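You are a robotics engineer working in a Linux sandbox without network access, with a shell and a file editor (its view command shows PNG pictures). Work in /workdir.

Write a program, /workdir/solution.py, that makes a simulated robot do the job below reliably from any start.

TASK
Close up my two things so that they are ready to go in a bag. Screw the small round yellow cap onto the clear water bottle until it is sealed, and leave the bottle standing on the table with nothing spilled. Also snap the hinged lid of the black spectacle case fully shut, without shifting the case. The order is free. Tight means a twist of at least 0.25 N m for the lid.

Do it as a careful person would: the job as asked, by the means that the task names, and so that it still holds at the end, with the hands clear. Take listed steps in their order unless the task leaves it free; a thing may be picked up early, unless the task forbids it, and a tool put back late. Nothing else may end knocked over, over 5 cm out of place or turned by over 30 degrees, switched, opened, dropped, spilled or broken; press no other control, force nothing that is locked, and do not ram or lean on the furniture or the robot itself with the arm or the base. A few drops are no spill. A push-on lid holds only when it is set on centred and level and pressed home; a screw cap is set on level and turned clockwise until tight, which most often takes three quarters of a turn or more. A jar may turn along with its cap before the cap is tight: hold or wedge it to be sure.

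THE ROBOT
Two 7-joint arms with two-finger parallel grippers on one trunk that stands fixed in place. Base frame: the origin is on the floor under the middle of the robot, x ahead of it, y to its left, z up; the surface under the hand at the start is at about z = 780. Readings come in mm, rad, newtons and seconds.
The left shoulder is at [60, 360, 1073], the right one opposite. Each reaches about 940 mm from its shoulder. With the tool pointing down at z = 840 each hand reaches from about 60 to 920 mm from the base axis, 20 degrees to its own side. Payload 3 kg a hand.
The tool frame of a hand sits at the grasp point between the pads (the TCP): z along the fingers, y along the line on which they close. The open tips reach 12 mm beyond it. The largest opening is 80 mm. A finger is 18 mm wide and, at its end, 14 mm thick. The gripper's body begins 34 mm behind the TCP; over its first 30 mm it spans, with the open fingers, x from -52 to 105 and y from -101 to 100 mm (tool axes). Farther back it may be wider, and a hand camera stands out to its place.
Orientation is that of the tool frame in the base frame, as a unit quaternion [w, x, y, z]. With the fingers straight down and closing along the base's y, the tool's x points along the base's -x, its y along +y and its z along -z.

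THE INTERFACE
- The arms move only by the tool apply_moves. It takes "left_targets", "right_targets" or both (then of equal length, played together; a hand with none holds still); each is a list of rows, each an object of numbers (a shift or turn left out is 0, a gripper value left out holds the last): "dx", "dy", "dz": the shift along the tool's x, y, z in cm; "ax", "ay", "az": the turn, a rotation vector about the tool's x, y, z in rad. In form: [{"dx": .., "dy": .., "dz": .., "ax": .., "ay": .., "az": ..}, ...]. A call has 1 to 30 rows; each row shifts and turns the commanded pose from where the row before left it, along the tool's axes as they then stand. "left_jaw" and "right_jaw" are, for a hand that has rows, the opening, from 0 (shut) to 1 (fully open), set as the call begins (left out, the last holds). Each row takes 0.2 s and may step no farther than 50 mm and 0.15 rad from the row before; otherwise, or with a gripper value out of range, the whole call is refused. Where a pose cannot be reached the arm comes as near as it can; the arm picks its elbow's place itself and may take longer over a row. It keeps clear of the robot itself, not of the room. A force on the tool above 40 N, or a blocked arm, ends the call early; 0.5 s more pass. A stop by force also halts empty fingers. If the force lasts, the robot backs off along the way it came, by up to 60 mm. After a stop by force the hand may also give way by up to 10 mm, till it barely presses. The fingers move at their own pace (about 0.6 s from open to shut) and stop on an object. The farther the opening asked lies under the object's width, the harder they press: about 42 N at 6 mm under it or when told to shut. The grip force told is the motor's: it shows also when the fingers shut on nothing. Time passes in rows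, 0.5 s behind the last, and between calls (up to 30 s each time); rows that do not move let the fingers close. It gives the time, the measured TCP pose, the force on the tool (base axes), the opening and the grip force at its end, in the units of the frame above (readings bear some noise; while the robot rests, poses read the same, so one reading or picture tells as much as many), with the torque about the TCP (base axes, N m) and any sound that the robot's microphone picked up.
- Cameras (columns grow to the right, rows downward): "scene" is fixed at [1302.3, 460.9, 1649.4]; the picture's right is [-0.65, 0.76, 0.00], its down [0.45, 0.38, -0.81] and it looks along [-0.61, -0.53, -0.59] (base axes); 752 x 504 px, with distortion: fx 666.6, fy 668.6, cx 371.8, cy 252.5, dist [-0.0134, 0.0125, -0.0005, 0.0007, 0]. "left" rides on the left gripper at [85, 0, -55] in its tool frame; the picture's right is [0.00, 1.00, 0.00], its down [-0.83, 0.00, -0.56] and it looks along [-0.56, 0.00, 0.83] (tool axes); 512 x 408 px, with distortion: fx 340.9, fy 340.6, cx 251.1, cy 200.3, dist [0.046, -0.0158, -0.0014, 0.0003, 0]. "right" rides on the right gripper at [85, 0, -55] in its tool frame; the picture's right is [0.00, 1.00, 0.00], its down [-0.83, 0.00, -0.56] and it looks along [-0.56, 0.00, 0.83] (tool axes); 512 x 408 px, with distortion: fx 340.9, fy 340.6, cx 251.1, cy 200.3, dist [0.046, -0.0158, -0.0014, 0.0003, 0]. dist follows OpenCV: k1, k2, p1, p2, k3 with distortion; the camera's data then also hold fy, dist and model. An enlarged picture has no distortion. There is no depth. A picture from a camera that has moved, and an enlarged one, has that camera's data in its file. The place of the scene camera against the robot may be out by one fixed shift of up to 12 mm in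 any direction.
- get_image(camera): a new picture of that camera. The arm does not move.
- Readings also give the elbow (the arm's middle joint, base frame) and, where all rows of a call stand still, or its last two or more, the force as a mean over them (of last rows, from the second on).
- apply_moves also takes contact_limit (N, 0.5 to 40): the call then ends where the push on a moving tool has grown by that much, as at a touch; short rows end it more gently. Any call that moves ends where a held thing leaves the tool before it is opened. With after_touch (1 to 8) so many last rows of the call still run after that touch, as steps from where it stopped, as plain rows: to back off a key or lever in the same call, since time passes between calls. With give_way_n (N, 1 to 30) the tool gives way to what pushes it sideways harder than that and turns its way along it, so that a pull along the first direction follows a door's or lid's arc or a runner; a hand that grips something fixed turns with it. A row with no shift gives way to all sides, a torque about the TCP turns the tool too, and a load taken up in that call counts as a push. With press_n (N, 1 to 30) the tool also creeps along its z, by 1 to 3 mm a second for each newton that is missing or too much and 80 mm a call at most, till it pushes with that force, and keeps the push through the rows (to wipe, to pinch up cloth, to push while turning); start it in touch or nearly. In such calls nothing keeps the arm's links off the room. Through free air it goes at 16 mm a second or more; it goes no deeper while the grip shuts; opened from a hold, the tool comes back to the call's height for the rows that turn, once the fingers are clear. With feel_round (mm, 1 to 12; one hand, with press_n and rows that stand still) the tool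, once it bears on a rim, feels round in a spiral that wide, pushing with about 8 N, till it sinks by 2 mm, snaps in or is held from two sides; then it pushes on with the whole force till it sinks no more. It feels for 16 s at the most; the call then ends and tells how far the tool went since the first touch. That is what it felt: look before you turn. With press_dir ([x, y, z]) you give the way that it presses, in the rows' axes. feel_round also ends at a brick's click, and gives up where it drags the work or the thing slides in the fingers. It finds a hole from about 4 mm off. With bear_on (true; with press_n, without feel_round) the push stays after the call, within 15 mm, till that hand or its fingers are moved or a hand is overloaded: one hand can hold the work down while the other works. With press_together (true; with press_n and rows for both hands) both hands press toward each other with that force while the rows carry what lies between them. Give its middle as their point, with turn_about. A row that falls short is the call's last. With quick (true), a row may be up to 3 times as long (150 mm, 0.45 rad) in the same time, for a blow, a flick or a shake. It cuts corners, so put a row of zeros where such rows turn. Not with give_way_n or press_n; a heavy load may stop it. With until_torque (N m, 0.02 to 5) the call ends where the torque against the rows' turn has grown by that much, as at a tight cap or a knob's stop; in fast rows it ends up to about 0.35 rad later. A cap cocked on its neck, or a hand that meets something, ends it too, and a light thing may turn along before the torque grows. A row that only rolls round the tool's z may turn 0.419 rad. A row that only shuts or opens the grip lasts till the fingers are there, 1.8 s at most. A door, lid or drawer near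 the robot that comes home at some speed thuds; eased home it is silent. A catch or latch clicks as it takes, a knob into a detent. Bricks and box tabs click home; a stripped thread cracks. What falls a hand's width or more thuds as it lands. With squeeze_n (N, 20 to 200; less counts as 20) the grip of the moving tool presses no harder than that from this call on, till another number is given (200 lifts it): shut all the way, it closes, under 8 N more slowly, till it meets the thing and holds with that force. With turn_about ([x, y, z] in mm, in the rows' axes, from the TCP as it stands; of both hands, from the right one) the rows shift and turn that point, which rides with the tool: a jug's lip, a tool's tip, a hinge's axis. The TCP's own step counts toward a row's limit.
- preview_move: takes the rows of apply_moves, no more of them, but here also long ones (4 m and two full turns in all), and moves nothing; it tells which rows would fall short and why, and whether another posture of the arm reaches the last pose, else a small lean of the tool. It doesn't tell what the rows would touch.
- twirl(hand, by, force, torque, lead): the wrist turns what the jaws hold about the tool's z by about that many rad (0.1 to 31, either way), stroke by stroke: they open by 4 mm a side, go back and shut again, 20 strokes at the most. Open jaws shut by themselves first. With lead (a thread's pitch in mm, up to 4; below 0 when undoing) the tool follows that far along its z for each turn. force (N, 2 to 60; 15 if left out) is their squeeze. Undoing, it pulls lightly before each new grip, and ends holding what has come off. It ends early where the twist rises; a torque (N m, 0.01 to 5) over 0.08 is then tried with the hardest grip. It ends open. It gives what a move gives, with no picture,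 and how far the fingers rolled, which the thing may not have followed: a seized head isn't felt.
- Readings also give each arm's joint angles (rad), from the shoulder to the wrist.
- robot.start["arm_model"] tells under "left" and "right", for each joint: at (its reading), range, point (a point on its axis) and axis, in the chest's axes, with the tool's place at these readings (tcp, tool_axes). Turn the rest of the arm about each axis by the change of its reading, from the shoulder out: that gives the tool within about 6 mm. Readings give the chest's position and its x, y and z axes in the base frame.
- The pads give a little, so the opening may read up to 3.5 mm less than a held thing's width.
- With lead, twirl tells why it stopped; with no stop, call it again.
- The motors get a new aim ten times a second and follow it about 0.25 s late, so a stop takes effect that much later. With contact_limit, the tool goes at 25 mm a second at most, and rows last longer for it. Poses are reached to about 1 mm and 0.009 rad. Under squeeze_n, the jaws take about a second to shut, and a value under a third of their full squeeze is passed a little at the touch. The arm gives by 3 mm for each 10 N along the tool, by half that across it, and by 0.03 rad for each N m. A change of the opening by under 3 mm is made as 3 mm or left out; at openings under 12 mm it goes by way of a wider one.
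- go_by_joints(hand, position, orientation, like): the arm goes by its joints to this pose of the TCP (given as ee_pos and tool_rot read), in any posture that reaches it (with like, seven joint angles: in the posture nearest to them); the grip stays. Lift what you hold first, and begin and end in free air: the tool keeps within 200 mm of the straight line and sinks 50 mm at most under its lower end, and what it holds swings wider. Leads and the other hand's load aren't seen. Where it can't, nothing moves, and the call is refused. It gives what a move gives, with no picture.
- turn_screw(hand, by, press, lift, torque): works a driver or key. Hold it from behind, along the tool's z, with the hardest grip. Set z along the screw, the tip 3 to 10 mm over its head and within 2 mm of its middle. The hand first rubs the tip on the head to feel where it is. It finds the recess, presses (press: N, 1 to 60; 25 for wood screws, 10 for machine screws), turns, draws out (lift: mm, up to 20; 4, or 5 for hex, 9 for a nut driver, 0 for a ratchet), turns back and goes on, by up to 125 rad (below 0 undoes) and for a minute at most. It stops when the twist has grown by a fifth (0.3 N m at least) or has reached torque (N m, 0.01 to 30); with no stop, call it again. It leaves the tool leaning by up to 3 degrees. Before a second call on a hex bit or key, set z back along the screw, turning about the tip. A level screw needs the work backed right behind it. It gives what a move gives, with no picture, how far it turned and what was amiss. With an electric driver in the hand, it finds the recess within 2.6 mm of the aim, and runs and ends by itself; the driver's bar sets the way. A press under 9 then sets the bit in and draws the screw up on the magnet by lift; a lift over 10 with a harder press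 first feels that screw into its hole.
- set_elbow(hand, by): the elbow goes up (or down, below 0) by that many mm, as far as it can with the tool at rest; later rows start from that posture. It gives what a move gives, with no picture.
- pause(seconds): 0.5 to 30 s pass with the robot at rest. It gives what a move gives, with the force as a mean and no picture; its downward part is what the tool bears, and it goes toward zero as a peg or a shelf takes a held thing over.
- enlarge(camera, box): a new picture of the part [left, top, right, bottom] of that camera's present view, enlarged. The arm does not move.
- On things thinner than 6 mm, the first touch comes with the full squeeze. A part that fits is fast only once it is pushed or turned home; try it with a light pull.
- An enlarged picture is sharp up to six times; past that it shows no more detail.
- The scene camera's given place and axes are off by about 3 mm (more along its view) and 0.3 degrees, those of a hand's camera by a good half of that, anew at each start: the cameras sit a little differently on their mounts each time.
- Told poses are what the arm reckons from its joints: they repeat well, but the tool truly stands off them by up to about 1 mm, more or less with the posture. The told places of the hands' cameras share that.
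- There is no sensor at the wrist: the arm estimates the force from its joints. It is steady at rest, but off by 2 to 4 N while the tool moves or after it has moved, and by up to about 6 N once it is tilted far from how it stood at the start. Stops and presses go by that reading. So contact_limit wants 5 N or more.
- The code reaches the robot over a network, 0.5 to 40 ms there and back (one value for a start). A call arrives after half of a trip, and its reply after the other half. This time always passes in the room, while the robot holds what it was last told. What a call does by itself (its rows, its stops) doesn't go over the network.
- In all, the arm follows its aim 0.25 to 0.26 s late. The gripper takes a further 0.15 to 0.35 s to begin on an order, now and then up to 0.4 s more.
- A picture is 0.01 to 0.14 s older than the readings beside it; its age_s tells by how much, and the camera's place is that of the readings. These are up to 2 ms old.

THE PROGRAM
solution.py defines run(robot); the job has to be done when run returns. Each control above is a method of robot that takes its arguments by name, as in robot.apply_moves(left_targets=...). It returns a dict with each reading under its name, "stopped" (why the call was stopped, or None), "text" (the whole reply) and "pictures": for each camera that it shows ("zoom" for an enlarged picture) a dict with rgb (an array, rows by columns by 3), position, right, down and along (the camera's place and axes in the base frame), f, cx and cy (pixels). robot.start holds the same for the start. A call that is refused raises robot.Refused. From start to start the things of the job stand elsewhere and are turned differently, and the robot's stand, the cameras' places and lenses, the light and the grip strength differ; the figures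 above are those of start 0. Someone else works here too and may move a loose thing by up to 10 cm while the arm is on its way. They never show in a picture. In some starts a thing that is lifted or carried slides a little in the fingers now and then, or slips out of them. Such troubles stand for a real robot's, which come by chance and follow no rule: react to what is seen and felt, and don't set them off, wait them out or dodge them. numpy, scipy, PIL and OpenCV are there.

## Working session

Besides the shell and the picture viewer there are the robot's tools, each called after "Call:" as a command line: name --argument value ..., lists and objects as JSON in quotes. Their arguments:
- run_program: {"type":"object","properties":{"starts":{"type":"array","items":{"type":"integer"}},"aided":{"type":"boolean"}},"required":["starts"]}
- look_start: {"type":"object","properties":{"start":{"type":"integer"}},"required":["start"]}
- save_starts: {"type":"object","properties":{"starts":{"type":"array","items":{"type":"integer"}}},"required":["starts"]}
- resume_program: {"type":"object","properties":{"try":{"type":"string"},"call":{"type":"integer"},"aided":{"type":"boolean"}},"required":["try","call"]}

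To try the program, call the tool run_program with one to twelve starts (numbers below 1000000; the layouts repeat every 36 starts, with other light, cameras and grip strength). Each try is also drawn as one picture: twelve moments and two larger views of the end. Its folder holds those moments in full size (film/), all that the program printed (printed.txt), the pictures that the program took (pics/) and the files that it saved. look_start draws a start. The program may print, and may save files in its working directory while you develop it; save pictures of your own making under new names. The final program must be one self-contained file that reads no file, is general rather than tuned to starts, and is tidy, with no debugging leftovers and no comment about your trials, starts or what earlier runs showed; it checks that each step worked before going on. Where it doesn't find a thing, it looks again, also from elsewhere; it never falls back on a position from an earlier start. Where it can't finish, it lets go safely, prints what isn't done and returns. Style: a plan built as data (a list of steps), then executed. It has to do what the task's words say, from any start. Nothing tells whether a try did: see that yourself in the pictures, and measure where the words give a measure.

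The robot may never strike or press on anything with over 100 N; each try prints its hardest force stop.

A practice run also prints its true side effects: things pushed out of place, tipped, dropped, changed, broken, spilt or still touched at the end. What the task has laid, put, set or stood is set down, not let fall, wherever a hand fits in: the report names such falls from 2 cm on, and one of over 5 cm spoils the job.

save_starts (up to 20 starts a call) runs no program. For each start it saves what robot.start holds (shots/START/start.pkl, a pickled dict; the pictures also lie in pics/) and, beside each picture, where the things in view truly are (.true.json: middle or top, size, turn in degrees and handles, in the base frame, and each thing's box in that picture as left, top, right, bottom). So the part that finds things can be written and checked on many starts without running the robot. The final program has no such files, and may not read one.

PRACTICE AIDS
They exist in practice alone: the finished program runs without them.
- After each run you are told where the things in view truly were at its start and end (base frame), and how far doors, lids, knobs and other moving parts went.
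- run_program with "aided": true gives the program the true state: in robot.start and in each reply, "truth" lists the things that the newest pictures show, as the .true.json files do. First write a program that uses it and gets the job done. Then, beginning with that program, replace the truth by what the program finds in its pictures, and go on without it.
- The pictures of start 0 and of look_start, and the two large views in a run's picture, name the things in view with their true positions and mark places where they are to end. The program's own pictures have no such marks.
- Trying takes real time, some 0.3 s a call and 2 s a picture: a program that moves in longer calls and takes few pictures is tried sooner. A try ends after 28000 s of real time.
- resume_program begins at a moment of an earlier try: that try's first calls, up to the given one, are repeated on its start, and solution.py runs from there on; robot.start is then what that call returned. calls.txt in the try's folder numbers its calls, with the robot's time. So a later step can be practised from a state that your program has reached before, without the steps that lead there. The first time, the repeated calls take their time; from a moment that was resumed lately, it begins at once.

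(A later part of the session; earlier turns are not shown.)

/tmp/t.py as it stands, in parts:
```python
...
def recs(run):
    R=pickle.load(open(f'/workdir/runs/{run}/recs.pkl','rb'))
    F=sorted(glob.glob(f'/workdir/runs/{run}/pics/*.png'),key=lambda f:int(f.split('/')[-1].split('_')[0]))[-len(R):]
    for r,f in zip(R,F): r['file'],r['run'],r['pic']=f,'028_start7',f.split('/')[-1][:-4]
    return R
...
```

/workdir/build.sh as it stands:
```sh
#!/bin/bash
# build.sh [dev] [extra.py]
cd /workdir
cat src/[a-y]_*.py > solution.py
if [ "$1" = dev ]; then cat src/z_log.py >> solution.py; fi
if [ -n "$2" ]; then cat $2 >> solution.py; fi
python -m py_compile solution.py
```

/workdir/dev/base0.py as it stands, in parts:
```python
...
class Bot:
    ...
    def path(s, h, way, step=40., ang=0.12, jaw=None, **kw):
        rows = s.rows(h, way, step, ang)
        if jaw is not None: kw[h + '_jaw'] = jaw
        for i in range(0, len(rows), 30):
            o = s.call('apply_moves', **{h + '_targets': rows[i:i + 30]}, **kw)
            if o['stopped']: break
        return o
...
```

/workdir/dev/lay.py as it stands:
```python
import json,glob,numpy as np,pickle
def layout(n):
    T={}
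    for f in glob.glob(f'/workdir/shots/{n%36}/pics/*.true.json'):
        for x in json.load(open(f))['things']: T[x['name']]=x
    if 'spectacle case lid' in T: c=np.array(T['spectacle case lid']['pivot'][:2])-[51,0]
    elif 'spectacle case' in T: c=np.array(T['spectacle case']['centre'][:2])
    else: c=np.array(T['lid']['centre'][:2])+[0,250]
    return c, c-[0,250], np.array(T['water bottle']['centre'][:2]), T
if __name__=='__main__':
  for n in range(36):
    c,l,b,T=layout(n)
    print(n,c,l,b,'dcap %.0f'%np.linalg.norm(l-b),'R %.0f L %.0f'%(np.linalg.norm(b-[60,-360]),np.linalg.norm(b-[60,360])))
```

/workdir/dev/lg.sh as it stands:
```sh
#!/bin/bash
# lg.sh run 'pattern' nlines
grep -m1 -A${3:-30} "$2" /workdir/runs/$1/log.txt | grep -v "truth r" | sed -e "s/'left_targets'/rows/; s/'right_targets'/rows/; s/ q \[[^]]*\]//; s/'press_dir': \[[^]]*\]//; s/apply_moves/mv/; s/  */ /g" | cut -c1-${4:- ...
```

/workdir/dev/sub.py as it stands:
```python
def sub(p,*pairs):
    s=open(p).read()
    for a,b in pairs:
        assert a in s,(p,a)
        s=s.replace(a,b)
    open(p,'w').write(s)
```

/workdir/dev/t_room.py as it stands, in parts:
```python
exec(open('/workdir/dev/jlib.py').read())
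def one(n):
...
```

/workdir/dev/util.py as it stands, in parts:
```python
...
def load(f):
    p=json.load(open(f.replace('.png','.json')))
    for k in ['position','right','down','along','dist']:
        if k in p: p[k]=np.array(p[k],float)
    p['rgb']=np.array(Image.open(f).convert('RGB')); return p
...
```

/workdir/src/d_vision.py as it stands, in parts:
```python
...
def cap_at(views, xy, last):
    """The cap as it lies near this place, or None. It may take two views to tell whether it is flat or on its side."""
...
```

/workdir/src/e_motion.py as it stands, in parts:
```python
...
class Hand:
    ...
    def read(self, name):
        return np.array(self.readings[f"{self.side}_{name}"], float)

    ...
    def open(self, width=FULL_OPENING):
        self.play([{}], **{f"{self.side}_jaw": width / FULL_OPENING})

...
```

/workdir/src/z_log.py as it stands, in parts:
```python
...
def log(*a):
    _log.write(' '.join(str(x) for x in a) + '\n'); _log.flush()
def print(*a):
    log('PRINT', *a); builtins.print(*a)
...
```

Call:
run_program --starts '[1008,1010,1013,1025,1028,1033]' --aided true

```text
start 1008: the program crashed; ended at 4 s after 7 calls; force stops 0; side effects: none; picture: runs/037_start1008/film.png
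truly, at the start (base frame, mm): water bottle middle [740.0, -298.0, 886.0], turned -172.0 degrees; spectacle case lid middle [765.0, 44.0, 848.0], turned to 100.0 degrees (shut 0.0, open 100.0)
truly, at the end (base frame, mm): water bottle middle [740.0, -298.0, 886.0], turned -172.0 degrees; spectacle case lid middle [765.0, 44.0, 848.0], turned to 100.0 degrees (shut 0.0, open 100.0)
truly, parts that move: spectacle case lid turns from 0 (shut) to 100 (open) degrees: 100 at the start, 100 to 100 on the way, 100 at the end
Traceback (most recent call last):
  File "solution.py", line 1634, in run
    step.act(job)
    ~~~~~~~~^^^^^
  File "solution.py", line 1687, in act
    try: step.act(job)
         ~~~~~~~~^^^^^
  File "solution.py", line 1177, in survey
    more, missing = self.look(*missing, *(["bottle"] if missing == ["cap"] else []))
                    ~~~~~~~~~^^^^^^^^^^^^^^^^^^^^^^^^^^^^^^^^^^^^^^^^^^^^^^^^^^^^^^^
  File "solution.py", line 1674, in _l
    t = _time.process_time(); r = _look(self, *a)
                                  ~~~~~^^^^^^^^^^
  File "solution.py", line 1164, in look
    found["cap"] = self.eyes.find_cap(views, screens, self.cap)
                   ~~~~~~~~~~~~~~~~~~^^^^^^^^^^^^^^^^^^^^^^^^^^
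  File "solution.py", line 713, in find_cap
    return next(filter(None, caps), None)
  File "solution.py", line 712, in <genexpr>
    caps = (cap_at(list(close), xy, last) for xy, close in self.close_ups(views, STILL_CAP, guesses, screens))
            ~~~~~~^^^^^^^^^^^^^^^^^^^^^^^
  File "solution.py", line 617, in cap_at
    choices = [fits(STILL_CAP, 0.0, 0.0)] + [fits(ROLLING_CAP, yaw * DEG, math.pi / 2) for yaw in range(0, 180, 45)]
               ~~~~^^^^^^^^^^^^^^^^^^^^^
  File "solution.py", line 611, in fits
    starts = [yellow_middle(view, Cap.lying(*xy, *lie).centre) for view in views]
                                  ~~~~~~~~~^^^^^^^^^^^
TypeError: Cap.lying() takes from 3 to 5 positional arguments but 7 were given

start 1010: the program crashed; ended at 5 s after 7 calls; force stops 0; side effects: none; picture: runs/037_start1010/film.png
truly, at the start (base frame, mm): water bottle middle [905.0, -88.0, 886.0], turned -102.0 degrees; spectacle case lid middle [765.0, 283.0, 848.0], turned to 100.0 degrees (shut 0.0, open 100.0); spectacle case middle [690.0, 283.0, 790.0], turned -90.0 degrees; lid middle [690.0, 33.0, 786.0], turned -90.0 degrees
truly, at the end (base frame, mm): water bottle middle [905.0, -88.0, 886.0], turned -102.0 degrees; spectacle case lid middle [765.0, 283.0, 848.0], turned to 100.0 degrees (shut 0.0, open 100.0)
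truly, parts that move: spectacle case lid turns from 0 (shut) to 100 (open) degrees: 100 at the start, 100 to 100 on the way, 100 at the end
Traceback (most recent call last):
  File "solution.py", line 1634, in run
    step.act(job)
    ~~~~~~~~^^^^^
  File "solution.py", line 1687, in act
    try: step.act(job)
         ~~~~~~~~^^^^^
  File "solution.py", line 1177, in survey
    more, missing = self.look(*missing, *(["bottle"] if missing == ["cap"] else []))
                    ~~~~~~~~~^^^^^^^^^^^^^^^^^^^^^^^^^^^^^^^^^^^^^^^^^^^^^^^^^^^^^^^
  File "solution.py", line 1674, in _l
    t = _time.process_time(); r = _look(self, *a)
                                  ~~~~~^^^^^^^^^^
  File "solution.py", line 1164, in look
    found["cap"] = self.eyes.find_cap(views, screens, self.cap)
                   ~~~~~~~~~~~~~~~~~~^^^^^^^^^^^^^^^^^^^^^^^^^^
  File "solution.py", line 713, in find_cap
    return next(filter(None, caps), None)
  File "solution.py", line 712, in <genexpr>
    caps = (cap_at(list(close), xy, last) for xy, close in self.close_ups(views, STILL_CAP, guesses, screens))
            ~~~~~~^^^^^^^^^^^^^^^^^^^^^^^
  File "solution.py", line 617, in cap_at
    choices = [fits(STILL_CAP, 0.0, 0.0)] + [fits(ROLLING_CAP, yaw * DEG, math.pi / 2) for yaw in range(0, 180, 45)]
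               ~~~~^^^^^^^^^^^^^^^^^^^^^
  File "solution.py", line 611, in fits
    starts = [yellow_middle(view, Cap.lying(*xy, *lie).centre) for view in views]
                                  ~~~~~~~~~^^^^^^^^^^^
TypeError: Cap.lying() takes from 3 to 5 positional arguments but 7 were given

start 1013: the program crashed; ended at 5 s after 7 calls; force stops 0; side effects: none; picture: runs/037_start1013/film.png
truly, at the start (base frame, mm): water bottle middle [872.0, 143.0, 886.0], turned 133.0 degrees; spectacle case lid middle [765.0, 299.0, 848.0], turned to 100.0 degrees (shut 0.0, open 100.0); spectacle case middle [690.0, 299.0, 790.0], turned -90.0 degrees
truly, at the end (base frame, mm): water bottle middle [872.0, 143.0, 886.0], turned 133.0 degrees; spectacle case lid middle [765.0, 299.0, 848.0], turned to 100.0 degrees (shut 0.0, open 100.0)
truly, parts that move: spectacle case lid turns from 0 (shut) to 100 (open) degrees: 100 at the start, 100 to 100 on the way, 100 at the end
Traceback (most recent call last):
  File "solution.py", line 1634, in run
    step.act(job)
    ~~~~~~~~^^^^^
  File "solution.py", line 1687, in act
    try: step.act(job)
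         ~~~~~~~~^^^^^
  File "solution.py", line 1177, in survey
    more, missing = self.look(*missing, *(["bottle"] if missing == ["cap"] else []))
                    ~~~~~~~~~^^^^^^^^^^^^^^^^^^^^^^^^^^^^^^^^^^^^^^^^^^^^^^^^^^^^^^^
  File "solution.py", line 1674, in _l
    t = _time.process_time(); r = _look(self, *a)
                                  ~~~~~^^^^^^^^^^
  File "solution.py", line 1164, in look
    found["cap"] = self.eyes.find_cap(views, screens, self.cap)
                   ~~~~~~~~~~~~~~~~~~^^^^^^^^^^^^^^^^^^^^^^^^^^
  File "solution.py", line 713, in find_cap
    return next(filter(None, caps), None)
  File "solution.py", line 712, in <genexpr>
    caps = (cap_at(list(close), xy, last) for xy, close in self.close_ups(views, STILL_CAP, guesses, screens))
            ~~~~~~^^^^^^^^^^^^^^^^^^^^^^^
  File "solution.py", line 617, in cap_at
    choices = [fits(STILL_CAP, 0.0, 0.0)] + [fits(ROLLING_CAP, yaw * DEG, math.pi / 2) for yaw in range(0, 180, 45)]
               ~~~~^^^^^^^^^^^^^^^^^^^^^
  File "solution.py", line 611, in fits
    starts = [yellow_middle(view, Cap.lying(*xy, *lie).centre) for view in views]
                                  ~~~~~~~~~^^^^^^^^^^^
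TypeError: Cap.lying() takes from 3 to 5 positional arguments but 7 were given

start 1025: the program crashed; ended at 5 s after 9 calls; force stops 0; side effects: none; picture: runs/037_start1025/film.png
truly, at the start (base frame, mm): water bottle middle [943.0, 171.0, 886.0], turned -48.0 degrees; spectacle case lid middle [865.0, 220.0, 848.0], turned to 100.0 degrees (shut 0.0, open 100.0); lid middle [790.0, -30.0, 786.0], turned -90.0 degrees
truly, at the end (base frame, mm): water bottle middle [943.0, 171.0, 886.0], turned -48.0 degrees; spectacle case lid middle [865.0, 220.0, 848.0], turned to 100.0 degrees (shut 0.0, open 100.0)
truly, parts that move: spectacle case lid turns from 0 (shut) to 100 (open) degrees: 100 at the start, 100 to 100 on the way, 100 at the end
Traceback (most recent call last):
  File "solution.py", line 1634, in run
    step.act(job)
    ~~~~~~~~^^^^^
  File "solution.py", line 1687, in act
    try: step.act(job)
         ~~~~~~~~^^^^^
  File "solution.py", line 1177, in survey
    more, missing = self.look(*missing, *(["bottle"] if missing == ["cap"] else []))
                    ~~~~~~~~~^^^^^^^^^^^^^^^^^^^^^^^^^^^^^^^^^^^^^^^^^^^^^^^^^^^^^^^
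  File "solution.py", line 1674, in _l
    t = _time.process_time(); r = _look(self, *a)
                                  ~~~~~^^^^^^^^^^
  File "solution.py", line 1164, in look
    found["cap"] = self.eyes.find_cap(views, screens, self.cap)
                   ~~~~~~~~~~~~~~~~~~^^^^^^^^^^^^^^^^^^^^^^^^^^
  File "solution.py", line 713, in find_cap
    return next(filter(None, caps), None)
  File "solution.py", line 712, in <genexpr>
    caps = (cap_at(list(close), xy, last) for xy, close in self.close_ups(views, STILL_CAP, guesses, screens))
            ~~~~~~^^^^^^^^^^^^^^^^^^^^^^^
  File "solution.py", line 617, in cap_at
    choices = [fits(STILL_CAP, 0.0, 0.0)] + [fits(ROLLING_CAP, yaw * DEG, math.pi / 2) for yaw in range(0, 180, 45)]
               ~~~~^^^^^^^^^^^^^^^^^^^^^
  File "solution.py", line 611, in fits
    starts = [yellow_middle(view, Cap.lying(*xy, *lie).centre) for view in views]
                                  ~~~~~~~~~^^^^^^^^^^^
TypeError: Cap.lying() takes from 3 to 5 positional arguments but 7 were given

start 1028: the program crashed; ended at 5 s after 7 calls; force stops 0; side effects: none; picture: runs/037_start1028/film.png
truly, at the start (base frame, mm): water bottle middle [626.0, 56.0, 886.0], turned -4.0 degrees; spectacle case lid middle [765.0, 314.0, 848.0], turned to 100.0 degrees (shut 0.0, open 100.0); spectacle case middle [690.0, 314.0, 790.0], turned -90.0 degrees
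truly, at the end (base frame, mm): water bottle middle [626.0, 56.0, 886.0], turned -4.0 degrees; spectacle case lid middle [765.0, 314.0, 848.0], turned to 100.0 degrees (shut 0.0, open 100.0)
truly, parts that move: spectacle case lid turns from 0 (shut) to 100 (open) degrees: 100 at the start, 100 to 100 on the way, 100 at the end
Traceback (most recent call last):
  File "solution.py", line 1634, in run
    step.act(job)
    ~~~~~~~~^^^^^
  File "solution.py", line 1687, in act
    try: step.act(job)
         ~~~~~~~~^^^^^
  File "solution.py", line 1177, in survey
    more, missing = self.look(*missing, *(["bottle"] if missing == ["cap"] else []))
                    ~~~~~~~~~^^^^^^^^^^^^^^^^^^^^^^^^^^^^^^^^^^^^^^^^^^^^^^^^^^^^^^^
  File "solution.py", line 1674, in _l
    t = _time.process_time(); r = _look(self, *a)
                                  ~~~~~^^^^^^^^^^
  File "solution.py", line 1164, in look
    found["cap"] = self.eyes.find_cap(views, screens, self.cap)
                   ~~~~~~~~~~~~~~~~~~^^^^^^^^^^^^^^^^^^^^^^^^^^
  File "solution.py", line 713, in find_cap
    return next(filter(None, caps), None)
  File "solution.py", line 712, in <genexpr>
    caps = (cap_at(list(close), xy, last) for xy, close in self.close_ups(views, STILL_CAP, guesses, screens))
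            ~~~~~~^^^^^^^^^^^^^^^^^^^^^^^
  File "solution.py", line 617, in cap_at
    choices = [fits(STILL_CAP, 0.0, 0.0)] + [fits(ROLLING_CAP, yaw * DEG, math.pi / 2) for yaw in range(0, 180, 45)]
               ~~~~^^^^^^^^^^^^^^^^^^^^^
  File "solution.py", line 611, in fits
    starts = [yellow_middle(view, Cap.lying(*xy, *lie).centre) for view in views]
                                  ~~~~~~~~~^^^^^^^^^^^
TypeError: Cap.lying() takes from 3 to 5 positional arguments but 7 were given

start 1033: the program crashed; ended at 5 s after 7 calls; force stops 0; side effects: none; picture: runs/037_start1033/film.png
truly, at the start (base frame, mm): water bottle middle [775.0, -43.0, 886.0], turned -86.0 degrees; spectacle case lid middle [765.0, 306.0, 848.0], turned to 100.0 degrees (shut 0.0, open 100.0)
truly, at the end (base frame, mm): water bottle middle [775.0, -43.0, 886.0], turned -86.0 degrees; spectacle case lid middle [765.0, 306.0, 848.0], turned to 100.0 degrees (shut 0.0, open 100.0)
truly, parts that move: spectacle case lid turns from 0 (shut) to 100 (open) degrees: 100 at the start, 100 to 100 on the way, 100 at the end
Traceback (most recent call last):
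  File "solution.py", line 1634, in run
    step.act(job)
    ~~~~~~~~^^^^^
  File "solution.py", line 1687, in act
    try: step.act(job)
         ~~~~~~~~^^^^^
  File "solution.py", line 1177, in survey
    more, missing = self.look(*missing, *(["bottle"] if missing == ["cap"] else []))
                    ~~~~~~~~~^^^^^^^^^^^^^^^^^^^^^^^^^^^^^^^^^^^^^^^^^^^^^^^^^^^^^^^
  File "solution.py", line 1674, in _l
    t = _time.process_time(); r = _look(self, *a)
                                  ~~~~~^^^^^^^^^^
  File "solution.py", line 1164, in look
    found["cap"] = self.eyes.find_cap(views, screens, self.cap)
                   ~~~~~~~~~~~~~~~~~~^^^^^^^^^^^^^^^^^^^^^^^^^^
  File "solution.py", line 713, in find_cap
    return next(filter(None, caps), None)
  File "solution.py", line 712, in <genexpr>
    caps = (cap_at(list(close), xy, last) for xy, close in self.close_ups(views, STILL_CAP, guesses, screens))
            ~~~~~~^^^^^^^^^^^^^^^^^^^^^^^
  File "solution.py", line 617, in cap_at
    choices = [fits(STILL_CAP, 0.0, 0.0)] + [fits(ROLLING_CAP, yaw * DEG, math.pi / 2) for yaw in range(0, 180, 45)]
               ~~~~^^^^^^^^^^^^^^^^^^^^^
  File "solution.py", line 611, in fits
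    starts = [yellow_middle(view, Cap.lying(*xy, *lie).centre) for view in views]
                                  ~~~~~~~~~^^^^^^^^^^^
TypeError: Cap.lying() takes from 3 to 5 positional arguments but 7 were given
```

```bash
cd /workdir; python3 - <<'E'
import sys; sys.path.insert(0,'/workdir/dev')
from sub import sub
sub('src/d_vision.py',('cap_at(list(close), xy, last)','cap_at(list(close), xy[:2], last)'))
E
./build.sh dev
```

```text
(no output)
```

Call:
run_program --starts '[1033]' --aided true

```text
start 1033: the program ran to its end; ended at 183 s after 159 calls; force stops 0; side effects: none; picture: runs/038_start1033/film.png
truly, at the start (base frame, mm): water bottle middle [775.0, -43.0, 886.0], turned -86.0 degrees; spectacle case lid middle [765.0, 306.0, 848.0], turned to 100.0 degrees (shut 0.0, open 100.0)
truly, at the end (base frame, mm): water bottle middle [778.0, -45.0, 886.0], turned -91.0 degrees; spectacle case lid middle [695.0, 307.0, 817.0], turned to -0.0 degrees (shut 0.0, open 100.0)
truly, parts that move: spectacle case lid turns from 0 (shut) to 100 (open) degrees: 100 at the start, -0 to 100 on the way, -0 at the end; kitchen scale tare button slides from 0 (shut) to 2 (open) mm: -0 at the start, -0 to -0 on the way, -0 at the end; spray bottle trigger turns from 0 (shut) to 20 (open) degrees: -0 at the start, -0 to -0 on the way, -0 at the end; middle table drawer slides from 0 (shut) to 330 (open) mm: 0 at the start, 0 to 0 on the way, 0 at the end; poetry book cover turns from 0 (shut) to 180 (open) degrees: -0 at the start, -0 to -0 on the way, -0 at the end; left table drawer slides from 0 (shut) to 330 (open) mm: 0 at the start, 0 to 0 on the way, 0 at the end
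The bottle is sealed and the case is shut.
```

```bash
cd /workdir; grep -E "STEP|PRINT|LOOK|twirl|feel|heard|squeeze" runs/038_start1033/log.txt | sed -E "s/ q \[[^]]*\]//; s/ F \[[^]]*\]//; s/  +/ /g; s/\{[^}]*\}//" | cut -c1-190
```

```text
STEP find the things
 LOOK ('bottle', 'case', 'cap') missing [] case [691.4 305.7 -0.3 101. ] bottle [778.5 -42.7] cap [692.8 55. 786.5 0. 0. ] cpu 1.6
STEP make room to work
 LOOK ('bottle', 'case', 'cap') missing [] case [691.1 305.8 0.2 100.9] bottle [775.9 -43.7] cap [692.8 55. 786.5 0. 0. ] cpu 0.3
 LOOK ('bottle',) missing [] case [691.1 305.8 0.2 100.9] bottle [775.8 -43.5] cap [692.8 55. 786.5 0. 0. ] cpu 0.1
 21.6 r apply_moves  tcp [775.9 -44.5 982.6] w 26.4 g 35.5
 LOOK ('bottle',) missing [] case [691.1 305.8 0.2 100.9] bottle [660.6 -71.4] cap [692.8 55. 786.5 0. 0. ] cpu 0.1
STEP bring the lid forward
 LOOK ('case', 'bottle') missing [] case [691.2 306. -0.4 100.6] bottle [662.4 -70.7] cap [692.8 55. 786.5 0. 0. ] cpu 0.2
 LOOK ('case',) missing [] case [692. 305.7 -0.5 99.7] bottle [662.4 -70.7] cap [692.8 55. 786.5 0. 0. ] cpu 0.1
 46.3 l apply_moves  tcp [776.2 304.9 874. ] w 6.1 g 33.7
 LOOK ('case',) missing [] case [693. 306.7 -0.2 54.4] bottle [662.4 -70.7] cap [692.8 55. 786.5 0. 0. ] cpu 0.1
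STEP snap the lid shut
 LOOK ('case', 'bottle') missing [] case [693.7 306.7 -0.7 55.1] bottle [662.4 -70.7] cap [692.8 55. 786.5 0. 0. ] cpu 0.2
 LOOK ('case',) missing [] case [693.8 306.2 -0.6 55. ] bottle [662.4 -70.7] cap [692.8 55. 786.5 0. 0. ] cpu 0.1
 70.1 l apply_moves  tcp [654.5 306.4 834.6] w 0.0 g 11.3 heard: click
 LOOK ('case',) missing [] case [696.9 309. 0.4 -0.5] bottle [662.4 -70.7] cap [692.8 55. 786.5 0. 0. ] cpu 0.1
STEP make room for the bottle
STEP hold the bottle
 LOOK ('bottle', 'case', 'cap') missing [] case [696.5 306.5 0.1 -0.2] bottle [659.8 -72.2] cap [692.7 54.4 786.5 0. 0. ] cpu 0.3
 LOOK ('bottle',) missing [] case [696.5 306.5 0.1 -0.2] bottle [661.8 -72.7] cap [692.7 54.4 786.5 0. 0. ] cpu 0.1
 91.2 r apply_moves  tcp [658.9 -76.9 877.3] w 58.3 g 7.8
 94.3 r apply_moves  tcp [659. -76.8 877.6] w 57.0 g 13.7
STEP bring the cap
 LOOK ('cap', 'case') missing ['case'] case [696.5 306.5 0.1 -0.2] bottle [659.8 -72.2] cap [691.2 56.1 786.5 0. 0. ] cpu 0.6
 LOOK ('cap',) missing [] case [696.5 306.5 0.1 -0.2] bottle [659.8 -72.2] cap [691.1 55.9 786.5 0. 0. ] cpu 0.2
 105.3 l apply_moves  tcp [692.1 55.5 795.2] w 30.8 g 20.2
STEP set the cap on the neck
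 LOOK ('bottle',) missing [] case [696.5 306.5 0.1 -0.2] bottle [661.9 -71.1] cap [ 661.9 -71.1 991.9 -123.8 0. ] cpu 0.1
STEP screw the cap tight
 LOOK ('bottle',) missing [] case [696.5 306.5 0.1 -0.2] bottle [662.1 -70.8] cap [ 662.1 -70.8 992. -155.4 0. ] cpu 0.1
 118.5 l apply_moves  tcp [662.6 -70.8 999.8] w 51.7 g 0.0
 148.1 l twirl  tcp [661.3 -70.5 997.2] w 47.8 g 0.1 fingers rolled: 4.817 strokes: 4 stopped: the twist at the wrist rose to the torque asked for
 LOOK ('bottle',) missing [] case [696.5 306.5 0.1 -0.2] bottle [661. -70.7] cap [661. -70.7 988.7 32.1 0. ] cpu 0.1
STEP let go of the bottle
STEP put the bottle back
 LOOK ('bottle', 'case', 'cap') missing [] case [697.2 309.2 0.6 -0.2] bottle [662.3 -70.5] cap [ 662.3 -70.5 990.5 -139.2 0. ] cpu 0.2
 LOOK ('bottle', 'case', 'cap') missing [] case [699. 309.5 -0.7 -1.2] bottle [659.6 -70.2] cap [659.6 -70.2 989.9 145.8 0. ] cpu 0.2
 LOOK ('bottle',) missing [] case [699. 309.5 -0.7 -1.2] bottle [659.8 -70.2] cap [ 659.8 -70.2 990.2 -113.6 0. ] cpu 0.1
 168.5 l apply_moves  tcp [660.1 -70.7 988.1] w 31.3 g 34.4
 LOOK ('bottle',) missing [] case [699. 309.5 -0.7 -1.2] bottle [778.6 -44.2] cap [778.6 -44.2 990.1 143.6 0. ] cpu 0.1
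STEP check the result
 LOOK ('bottle', 'case', 'cap') missing [] case [697.3 308.7 0.5 -1. ] bottle [781.9 -44.1] cap [ 781.9 -44.1 990.6 -145.7 0. ] cpu 0.2
PRINT The bottle is sealed and the case is shut.
```

View /workdir/runs/038_start1033/film.png

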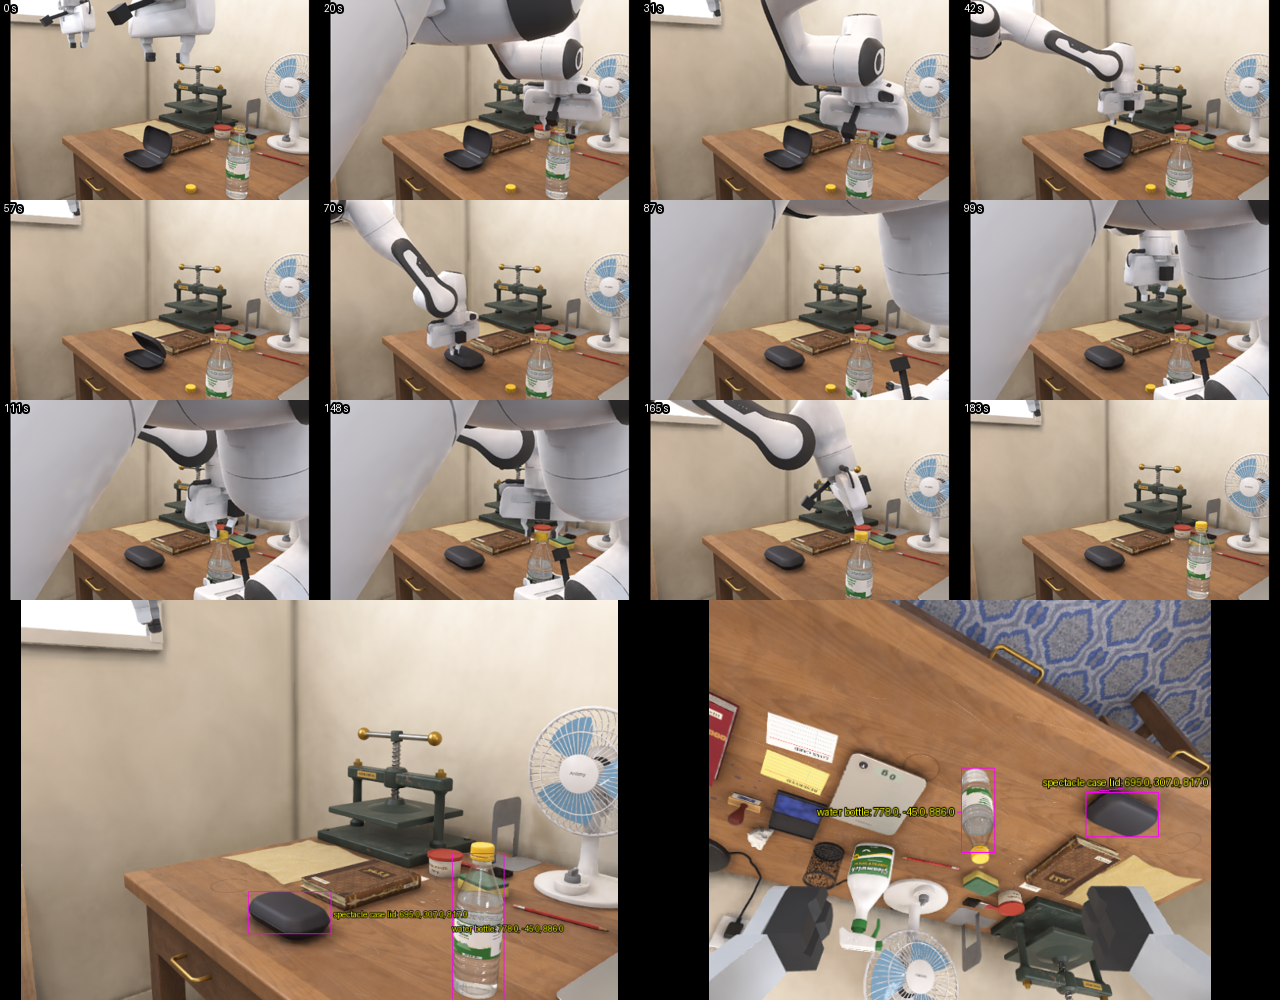

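```bash
cd /workdir; ls runs/038_start1033; cat runs/038_start1033/printed.txt; cat > dev/sm.py <<'E'
import sys,re,glob,pickle,numpy as np
sys.path.insert(0,'/workdir/dev')
from lay import layout
for d in sorted(glob.glob(f'/workdir/runs/{sys.argv[1]}_start*'),key=lambda d:int(d.split('start')[-1])):
    n=int(d.split('start')[-1]); L=open(d+'/log.txt').read().splitlines(); c,cap,b,T=layout(n%36)
    o=[]; step=''
    for l in L:
        if l.startswith('STEP'): step=l[5:]
        m=re.search(r'cap \[ *(\S+) +(\S+) +(\S+) +(\S+) +([^\]\s]+) *\]',l)
        if 'LOOK' in l and m and step.startswith(('set the cap','screw')): o.append('z%.1f'%float(m.group(3))+('' if float(m.group(5))==0 else 'askew'))
        if 'twirl' in l: o.append('tw '+l.split()[1]+' '+' '.join(re.findall(r'rolled: (\S+)',l))+(' T' if 'torque asked' in l else ' '+l[-50:]))
        if 'feel_round' in l: o.append('feel')
        if 'heard' in l: o.append(step[:5]+':'+l.split('heard:')[1].strip()[:30])
        if step=='hold the bottle' and 'squeeze_n' in l: o.append('h'+'/'.join(re.search(r' w (\S+) g (\S+)',l).groups()))
        if 'squeeze_n' in l and step.startswith(('make room','put the')): o.append('carry-'+l.split()[1])
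        if l.startswith('PRINT') and 'is sealed and' not in l: o.append('['+l[6:]+']')
    try:
        R=pickle.load(open(d+'/recs.pkl','rb')); S={}
        for r in R:
            for k in ('spectacle case','spectacle case lid'):
                if k in r['fresh']: S.setdefault(r['step'][:9],{})[k]=r['truth'][k]
        e=[(s,np.round(np.array(v['spectacle case']['centre'][:2])-c[:2],1).tolist(),v['spectacle case'].get('yaw')) for s,v in S.items() if 'spectacle case' in v and s in ('bring the','snap the ','check the')]
        if len(sys.argv)>2: o.append(str(e))
    except Exception as e: o.append(repr(e))
    print(n,f'L{n%36}',*o)
E
python3 dev/sm.py 038 1
```

```text
calls.txt
film
film.png
log.txt
pics
printed.txt
recs.pkl
solution.py
The bottle is sealed and the case is shut.
1033 L25 carry-r snap :click h58.3/7.8 h57.0/13.7 z991.9 z992.0 tw l 4.817 T z988.7 carry-l [('bring the', [5.0, 1.0], -90.0), ('snap the ', [3.0, 1.0], -90.0)]
```

Call:
run_program --starts '[1008,1010,1013,1025,1028,1009,1015,1016]' --aided true

```text
start 1008: the program ran to its end; ended at 184 s after 175 calls; force stops 0; side effects: none; picture: runs/039_start1008/film.png
truly, at the start (base frame, mm): water bottle middle [740.0, -298.0, 886.0], turned -172.0 degrees; spectacle case lid middle [765.0, 44.0, 848.0], turned to 100.0 degrees (shut 0.0, open 100.0)
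truly, at the end (base frame, mm): water bottle middle [737.0, -299.0, 886.0], turned 176.0 degrees; spectacle case lid middle [693.0, 43.0, 817.0], turned to -0.0 degrees (shut 0.0, open 100.0); lid middle [737.0, -299.0, 990.0], turned -1.0 degrees
truly, parts that move: spectacle case lid turns from 0 (shut) to 100 (open) degrees: 100 at the start, -0 to 100 on the way, -0 at the end; kitchen scale tare button slides from 0 (shut) to 2 (open) mm: -0 at the start, -0 to -0 on the way, -0 at the end; spray bottle trigger turns from 0 (shut) to 20 (open) degrees: -0 at the start, -0 to -0 on the way, -0 at the end; middle table drawer slides from 0 (shut) to 330 (open) mm: 0 at the start, 0 to 0 on the way, 0 at the end; history book cover turns from 0 (shut) to 180 (open) degrees: -0 at the start, -0 to -0 on the way, -0 at the end; poetry book cover turns from 0 (shut) to 180 (open) degrees: -0 at the start, -0 to -0 on the way, -0 at the end; left table drawer slides from 0 (shut) to 330 (open) mm: 0 at the start, 0 to 0 on the way, 0 at the end
The bottle is sealed and the case is shut.

start 1010: the program ran to its end; ended at 219 s after 339 calls; force stops 0; side effects: none; picture: runs/039_start1010/film.png
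truly, at the start (base frame, mm): water bottle middle [905.0, -88.0, 886.0], turned -102.0 degrees; spectacle case lid middle [765.0, 283.0, 848.0], turned to 100.0 degrees (shut 0.0, open 100.0); spectacle case middle [690.0, 283.0, 790.0], turned -90.0 degrees; lid middle [690.0, 33.0, 786.0], turned -90.0 degrees
truly, at the end (base frame, mm): water bottle middle [906.0, -87.0, 886.0], turned -102.0 degrees; spectacle case lid middle [694.0, 284.0, 817.0], turned to -0.0 degrees (shut 0.0, open 100.0)
truly, parts that move: spectacle case lid turns from 0 (shut) to 100 (open) degrees: 100 at the start, -0 to 100 on the way, -0 at the end; spray bottle trigger turns from 0 (shut) to 20 (open) degrees: -0 at the start, -0 to -0 on the way, -0 at the end; kitchen scale tare button slides from 0 (shut) to 2 (open) mm: -0 at the start, -0 to -0 on the way, -0 at the end; desk fan vanes turns from 0 (shut) to 180 (open) degrees: -0 at the start, -0 to -0 on the way, -0 at the end; middle table drawer slides from 0 (shut) to 330 (open) mm: 0 at the start, 0 to 0 on the way, 0 at the end; desk fan speed dial turns from 0 (shut) to 120 (open) degrees: 0 at the start, 0 to 0 on the way, 0 at the end; poetry book cover turns from 0 (shut) to 180 (open) degrees: -0 at the start, -0 to -0 on the way, -0 at the end; left table drawer slides from 0 (shut) to 330 (open) mm: 0 at the start, 0 to 0 on the way, 0 at the end
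Could not make room to work: the bottle slid in the fingers.
Could not hold the bottle: the bottle is not to be seen.
Could not hold the bottle: the bottle is not to be seen.
Could not hold the bottle: the bottle is not to be seen.
Could not hold the bottle: the bottle is not to be seen.
Could not hold the bottle: the bottle is not to be seen.
Could not hold the bottle: the bottle is not to be seen.
Could not hold the bottle: the bottle is not to be seen.
Could not hold the bottle: the bottle is not to be seen.
Could not hold the bottle: the bottle is not to be seen.
Could not hold the bottle: the bottle is not to be seen.
Could not check the result: the bottle is not sealed.
Could not check the result: the bottle is not sealed.
Not done: the bottle is not sealed.

start 1013: the program ran to its end; ended at 205 s after 180 calls; force stops 0; side effects: none; picture: runs/039_start1013/film.png
truly, at the start (base frame, mm): water bottle middle [872.0, 143.0, 886.0], turned 133.0 degrees; spectacle case lid middle [765.0, 299.0, 848.0], turned to 100.0 degrees (shut 0.0, open 100.0); spectacle case middle [690.0, 299.0, 790.0], turned -90.0 degrees
truly, at the end (base frame, mm): water bottle middle [871.0, 146.0, 886.0], turned 135.0 degrees; spectacle case lid middle [690.0, 298.0, 817.0], turned to -0.0 degrees (shut 0.0, open 100.0)
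truly, parts that move: spectacle case lid turns from 0 (shut) to 100 (open) degrees: 100 at the start, -0 to 100 on the way, -0 at the end; poetry book cover turns from 0 (shut) to 180 (open) degrees: -0 at the start, -0 to -0 on the way, -0 at the end; spray bottle trigger turns from 0 (shut) to 20 (open) degrees: -0 at the start, -0 to -0 on the way, -0 at the end; desk fan vanes turns from 0 (shut) to 180 (open) degrees: -0 at the start, -0 to -0 on the way, -0 at the end; middle table drawer slides from 0 (shut) to 330 (open) mm: 0 at the start, 0 to 0 on the way, 0 at the end; desk fan speed dial turns from 0 (shut) to 120 (open) degrees: 0 at the start, 0 to 0 on the way, 0 at the end; left table drawer slides from 0 (shut) to 330 (open) mm: 0 at the start, 0 to 0 on the way, 0 at the end; kitchen scale tare button slides from 0 (shut) to 2 (open) mm: -0 at the start, -0 to -0 on the way, -0 at the end
The bottle is sealed and the case is shut.

start 1025: the program ran to its end; ended at 213 s after 201 calls; force stops 0; side effects: none; picture: runs/039_start1025/film.png
truly, at the start (base frame, mm): water bottle middle [943.0, 171.0, 886.0], turned -48.0 degrees; spectacle case lid middle [865.0, 220.0, 848.0], turned to 100.0 degrees (shut 0.0, open 100.0); lid middle [790.0, -30.0, 786.0], turned -90.0 degrees
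truly, at the end (base frame, mm): water bottle middle [944.0, 167.0, 886.0], turned -83.0 degrees; spectacle case lid middle [794.0, 220.0, 817.0], turned to -0.0 degrees (shut 0.0, open 100.0)
truly, parts that move: spectacle case lid turns from 0 (shut) to 100 (open) degrees: 100 at the start, -0 to 100 on the way, -0 at the end; poetry book cover turns from 0 (shut) to 180 (open) degrees: -0 at the start, -0 to -0 on the way, -0 at the end; left table drawer slides from 0 (shut) to 330 (open) mm: 0 at the start, 0 to 0 on the way, 0 at the end; spray bottle trigger turns from 0 (shut) to 20 (open) degrees: -0 at the start, -0 to -0 on the way, -0 at the end; middle table drawer slides from 0 (shut) to 330 (open) mm: 0 at the start, 0 to 0 on the way, 0 at the end; kitchen scale tare button slides from 0 (shut) to 2 (open) mm: -0 at the start, -0 to -0 on the way, -0 at the end
The bottle is sealed and the case is shut.

start 1028: the program ran to its end; ended at 209 s after 174 calls; force stops 0; side effects: none; picture: runs/039_start1028/film.png
truly, at the start (base frame, mm): water bottle middle [626.0, 56.0, 886.0], turned -4.0 degrees; spectacle case lid middle [765.0, 314.0, 848.0], turned to 100.0 degrees (shut 0.0, open 100.0); spectacle case middle [690.0, 314.0, 790.0], turned -90.0 degrees
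truly, at the end (base frame, mm): water bottle middle [626.0, 54.0, 886.0], turned 0.0 degrees; spectacle case lid middle [691.0, 313.0, 817.0], turned to -0.0 degrees (shut 0.0, open 100.0); lid middle [626.0, 54.0, 990.0], turned -4.0 degrees
truly, parts that move: spectacle case lid turns from 0 (shut) to 100 (open) degrees: 100 at the start, -0 to 100 on the way, -0 at the end; middle table drawer slides from 0 (shut) to 330 (open) mm: 0 at the start, 0 to 0 on the way, 0 at the end; poetry book cover turns from 0 (shut) to 180 (open) degrees: -0 at the start, -0 to -0 on the way, -0 at the end; kitchen scale tare button slides from 0 (shut) to 2 (open) mm: -0 at the start, -0 to -0 on the way, -0 at the end; left table drawer slides from 0 (shut) to 330 (open) mm: 0 at the start, 0 to 0 on the way, 0 at the end
The bottle is sealed and the case is shut.

start 1009: the program ran to its end; ended at 389 s after 401 calls; force stops 0; side effects: none; picture: runs/039_start1009/film.png
truly, at the start (base frame, mm): water bottle middle [865.0, -58.0, 886.0], turned -62.0 degrees; spectacle case lid middle [866.0, 200.0, 848.0], turned to 100.0 degrees (shut 0.0, open 100.0); spectacle case middle [791.0, 200.0, 790.0], turned -90.0 degrees
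truly, at the end (base frame, mm): water bottle middle [863.0, -65.0, 886.0], turned -66.0 degrees; spectacle case lid middle [795.0, 201.0, 817.0], turned to -0.0 degrees (shut 0.0, open 100.0)
truly, parts that move: spectacle case lid turns from 0 (shut) to 100 (open) degrees: 100 at the start, -0 to 100 on the way, -0 at the end; spray bottle trigger turns from 0 (shut) to 20 (open) degrees: -0 at the start, -0 to -0 on the way, -0 at the end; kitchen scale tare button slides from 0 (shut) to 2 (open) mm: -0 at the start, -0 to -0 on the way, -0 at the end; middle table drawer slides from 0 (shut) to 330 (open) mm: 0 at the start, 0 to 0 on the way, 0 at the end; poetry book cover turns from 0 (shut) to 180 (open) degrees: -0 at the start, -0 to -0 on the way, -0 at the end; left table drawer slides from 0 (shut) to 330 (open) mm: 0 at the start, 0 to 0 on the way, 0 at the end
Could not bring the cap: the cap is not to be seen.
Could not bring the cap: the cap is not to be seen.
Could not bring the cap: the cap is not to be seen.
Could not bring the cap: the cap is not to be seen.
Could not bring the cap: the cap is not to be seen.
Could not bring the cap: the cap is not to be seen.
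Could not bring the cap: the cap is not to be seen.
Could not bring the cap: the cap is not to be seen.
Could not bring the cap: the cap is not to be seen.
Could not bring the cap: the cap is not to be seen.
Could not check the result: the bottle is not sealed.
Could not check the result: the bottle is not sealed.
Not done: the bottle is not sealed.

start 1015: the program ran to its end; ended at 356 s after 323 calls; force stops 0; side effects: water tipped; water was pushed out of place; picture: runs/039_start1015/film.png
truly, at the start (base frame, mm): water bottle middle [790.0, 130.0, 886.0], turned -178.0 degrees; spectacle case lid middle [865.0, 261.0, 848.0], turned to 100.0 degrees (shut 0.0, open 100.0)
truly, at the end (base frame, mm): water bottle middle [532.0, -504.0, 32.0], turned 99.0 degrees; spectacle case lid middle [780.0, 262.0, 817.0], turned to -0.0 degrees (shut 0.0, open 100.0)
truly, parts that move: spectacle case lid turns from 0 (shut) to 100 (open) degrees: 100 at the start, -0 to 100 on the way, -0 at the end; poetry book cover turns from 0 (shut) to 180 (open) degrees: -0 at the start, -0 to -0 on the way, -0 at the end; left table drawer slides from 0 (shut) to 330 (open) mm: 0 at the start, 0 to 0 on the way, 0 at the end; middle table drawer slides from 0 (shut) to 330 (open) mm: 0 at the start, 0 to 0 on the way, 0 at the end; kitchen scale tare button slides from 0 (shut) to 2 (open) mm: -0 at the start, -0 to -0 on the way, -0 at the end
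Could not set the cap on the neck: the cap didn't go down over the neck.
Could not put the bottle back: there is no way to carry the bottle back.
Could not check the result: the bottle is not back where it stood.
Could not check the result: the bottle is not back where it stood.
Not done: the spectacle case is not snapped shut; the bottle is not back where it stood.

start 1016: the program ran to its end; ended at 278 s after 306 calls; force stops 0; side effects: water tipped; water was pushed out of place; water is still touched; picture: runs/039_start1016/film.png
truly, at the start (base frame, mm): water bottle middle [942.0, 115.0, 886.0], turned -141.0 degrees; spectacle case lid middle [815.0, 258.0, 848.0], turned to 100.0 degrees (shut 0.0, open 100.0); lid middle [740.0, 8.0, 786.0], turned -90.0 degrees
truly, at the end (base frame, mm): water bottle middle [439.0, 272.0, 1294.0], turned 71.0 degrees; spectacle case lid middle [741.0, 257.0, 817.0], turned to -0.0 degrees (shut 0.0, open 100.0); lid middle [351.0, 322.0, 1276.0], turned -85.0 degrees
truly, parts that move: spectacle case lid turns from 0 (shut) to 100 (open) degrees: 100 at the start, -0 to 100 on the way, -0 at the end; poetry book cover turns from 0 (shut) to 180 (open) degrees: -0 at the start, -0 to -0 on the way, -0 at the end; spray bottle trigger turns from 0 (shut) to 20 (open) degrees: -0 at the start, -0 to -0 on the way, -0 at the end; desk fan vanes turns from 0 (shut) to 180 (open) degrees: -0 at the start, -0 to -0 on the way, -0 at the end; desk fan speed dial turns from 0 (shut) to 120 (open) degrees: 0 at the start, 0 to 0 on the way, 0 at the end; middle table drawer slides from 0 (shut) to 330 (open) mm: 0 at the start, 0 to 0 on the way, 0 at the end; left table drawer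 slides from 0 (shut) to 330 (open) mm: 0 at the start, 0 to 0 on the way, 0 at the end; kitchen scale tare button slides from 0 (shut) to 2 (open) mm: -0 at the start, -0 to -0 on the way, -0 at the end
Could not put the bottle back: there is no way to carry the bottle back.
Could not check the result: the spectacle case is not snapped shut; the bottle is not back where it stood.
Could not check the result: the spectacle case is not snapped shut; the bottle is not back where it stood.
Not done: the bottle is not back where it stood.
```

```bash
cd /workdir; python3 dev/sm.py 039 1 | sed -E 's/(\[Could[^]]*\])( \1)+/\1.../g' | cut -c1-420; dev/lg.sh 039_start1016 "STEP screw" 26 200
```

```text
1008 L0 carry-r snap :click h59.2/10.4 z992.1 z991.8 tw r 4.468 T z989.1 carry-r [('bring the', [3.0, -1.0], -90.0), ('snap the ', [2.0, 0.0], -90.0)]
1009 L1 carry-r snap :click h59.0/12.7 [Could not bring the cap: the cap is not to be seen.] h59.0/12.6 [Could not bring the cap: the cap is not to be seen.] h58.8/13.5 [Could not bring the cap: the cap is not to be seen.] h58.9/12.0 [Could not bring the cap: the cap is not to be seen.] h58.6/12.9 [Could not bring the cap: the cap is not to be seen.] h58.8/12.4 [Could not bring the cap: the cap is not to be seen.] h5
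1010 L2 carry-r [Could not make room to work: the bottle slid in the fingers.] snap :click [Could not hold the bottle: the bottle is not to be seen.]... carry-r [Could not check the result: the bottle is not sealed.]... [Not done: the bottle is not sealed.] [('bring the', [0.0, 0.0], -90.0), ('snap the ', [2.0, 1.0], -90.0)]
1013 L5 carry-l snap :click h58.9/8.3 h57.6/12.8 feel z992.1 z991.8 tw r 4.643 T z988.6 carry-l [('bring the', [0.0, -1.0], -90.0), ('snap the ', [-2.0, 0.0], -90.0)]
1015 L7 carry-l snap :click h59.5/11.2 feel [Could not set the cap on the neck: the cap didn't go down over the neck.] h58.7/6.6 h57.4/10.5 z992.6 z992.0 tw r 4.468 T z989.5 [Could not put the bottle back: there is no way to carry the bottle back.] [Could not check the result: the bottle is not back where it stood.]... find :thud, thud [Not done: the spectacle case is not snapped shut; the bottle is not back where it
1016 L8 carry-l snap :click h59.1/11.7 feel z992.5 z991.9 tw r 4.643 T z990.0 [Could not put the bottle back: there is no way to carry the bottle back.] [Could not check the result: the spectacle case is not snapped shut; the bottle is not back where it stood.]... [Not done: the bottle is not back where it stood.] [('bring the', [1.0, -1.0], -90.0), ('snap the ', [0.0, 0.0], -90.0)]
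1025 L17 carry-l snap :click h59.2/9.3 z993.0 z992.6 tw r 4.957 T z989.3 carry-l [('bring the', [4.0, 0.0], -91.0), ('snap the ', [-1.0, 0.0], -91.0)]
1028 L20 carry-l snap :click h58.9/5.8 h57.5/12.7 z991.7 z991.6 tw l 4.643 T z988.7 carry-l [('bring the', [1.0, -1.0], -91.0), ('snap the ', [-1.0, -1.0], -91.0)]
STEP screw the cap tight
 123.0 r mv {rows: 1, 'right_jaw': 0.65} tcp [ 649.5 97.8 1067.3] w 51.8 g 0.0 F [0.9 2.1 0. ]
 124.1 r go_by_joints {} tcp [ 652.2 104.8 1068. ] w 51.8 g 0.1 F [ 0.8 -1.9 -0.7]
 truth l B [[652.0, 103.0, 887.0], -139.0, 0] cap [[651.0, 103.0, 993.0], -80.0, 0] case [[741.0, 257.0, 790.0], -90.0, 0] L [[741.0, 257.0, 817.0], -0.0]
 LOOK ('bottle',) missing [] case [743.6 256.4 1.4 1. ] bottle [652.3 104.3] cap [652.3 104.3 991.9 -80.4 0. ] cpu 0.1
 125.9 r mv {rows: 5} tcp [652.7 103.7 999.7] w 51.8 g 0.1 F [-1. 0.8 0.7]
 126.6 r mv {rows: 1, 'squeeze_n': 200} tcp [652.6 103.8 999.6] w 51.8 g 0.0 F [-1.2 0.7 0.1]
 156.4 r twirl {'by': 8.0, 'force': 20, 'lead': 3.0, 'torque': 0.44} tcp [647. 104. 996.2] w 47.9 g 0.0 F [-1.9 1.9 -0.6] fingers rolled: 4.643 strokes: 4 stopped: the twist at the wrist rose to the t
 157.6 r mv {rows: 3} tcp [ 646.4 104.1 1068.1] w 47.9 g 0.0 F [ 0.7 -0.6 0. ]
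 truth l B [[645.0, 104.0, 887.0], -145.0, 0] cap [[645.0, 104.0, 990.0], 6.0, 0] case [[741.0, 257.0, 790.0], -90.0, 0] L [[741.0, 257.0, 817.0], -0.0]
 LOOK ('bottle',) missing [] case [743.6 256.4 1.4 1. ] bottle [645.5 104. ] cap [ 645.5 104. 990. -146.6 0. ] cpu 0.1
 cpu 0.3
STEP let go of the bottle
 158.9 r mv {rows: 1, 'right_jaw': 1.0} tcp [ 646.5 104.1 1068.2] w 79.9 g 0.2 F [ 0.6 -0.9 0.3]
 161.7 r go_by_joints {} tcp [ 449.4 -274.9 1299.5] w 79.9 g 0.0 F [ 0.9 -0.3 -0.9]
 162.8 l mv {rows: 1, 'left_jaw': 1.0} tcp [647.2 102.5 877.7] w 76.2 g 0.1 F [-2.3 -0.3 -1.9]
 165.0 l mv {rows: 8} tcp [ 591.9 104. 1066.8] w 77.2 g 0.0 F [-1.4 1.7 -6.9]
 169.0 l go_by_joints {} tcp [ 450. 275.4 1299.2] w 78.2 g 0.0 F [ 0.5 -0.5 -5.4]
 cpu 0.0
STEP put the bottle back
 truth l B [[438.0, 273.0, 1300.0], 75.0, 100] cap [[349.0, 322.0, 1281.0], -58.0, 100] L [[741.0, 257.0, 817.0], -0.0]
 LOOK ('bottle', 'case', 'cap') missing ['bottle', 'case'] case [743.6 256.4 1.4 1. ] bottle [645.5 104. ] cap [ 645.5 104. 990. -146.6 0. ] cpu 1.1
 172.5 l go_by_joints {} tcp [ 640.2 380. 1298.2] w 79.9 g 0.1 F [-0.8 -1. -4.7]
 174.7 r go_by_joints {} tcp [ 640.3 -380. 1300.3] w 79.9 g 0.0 F [-1.1 0.8 1. ]
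```

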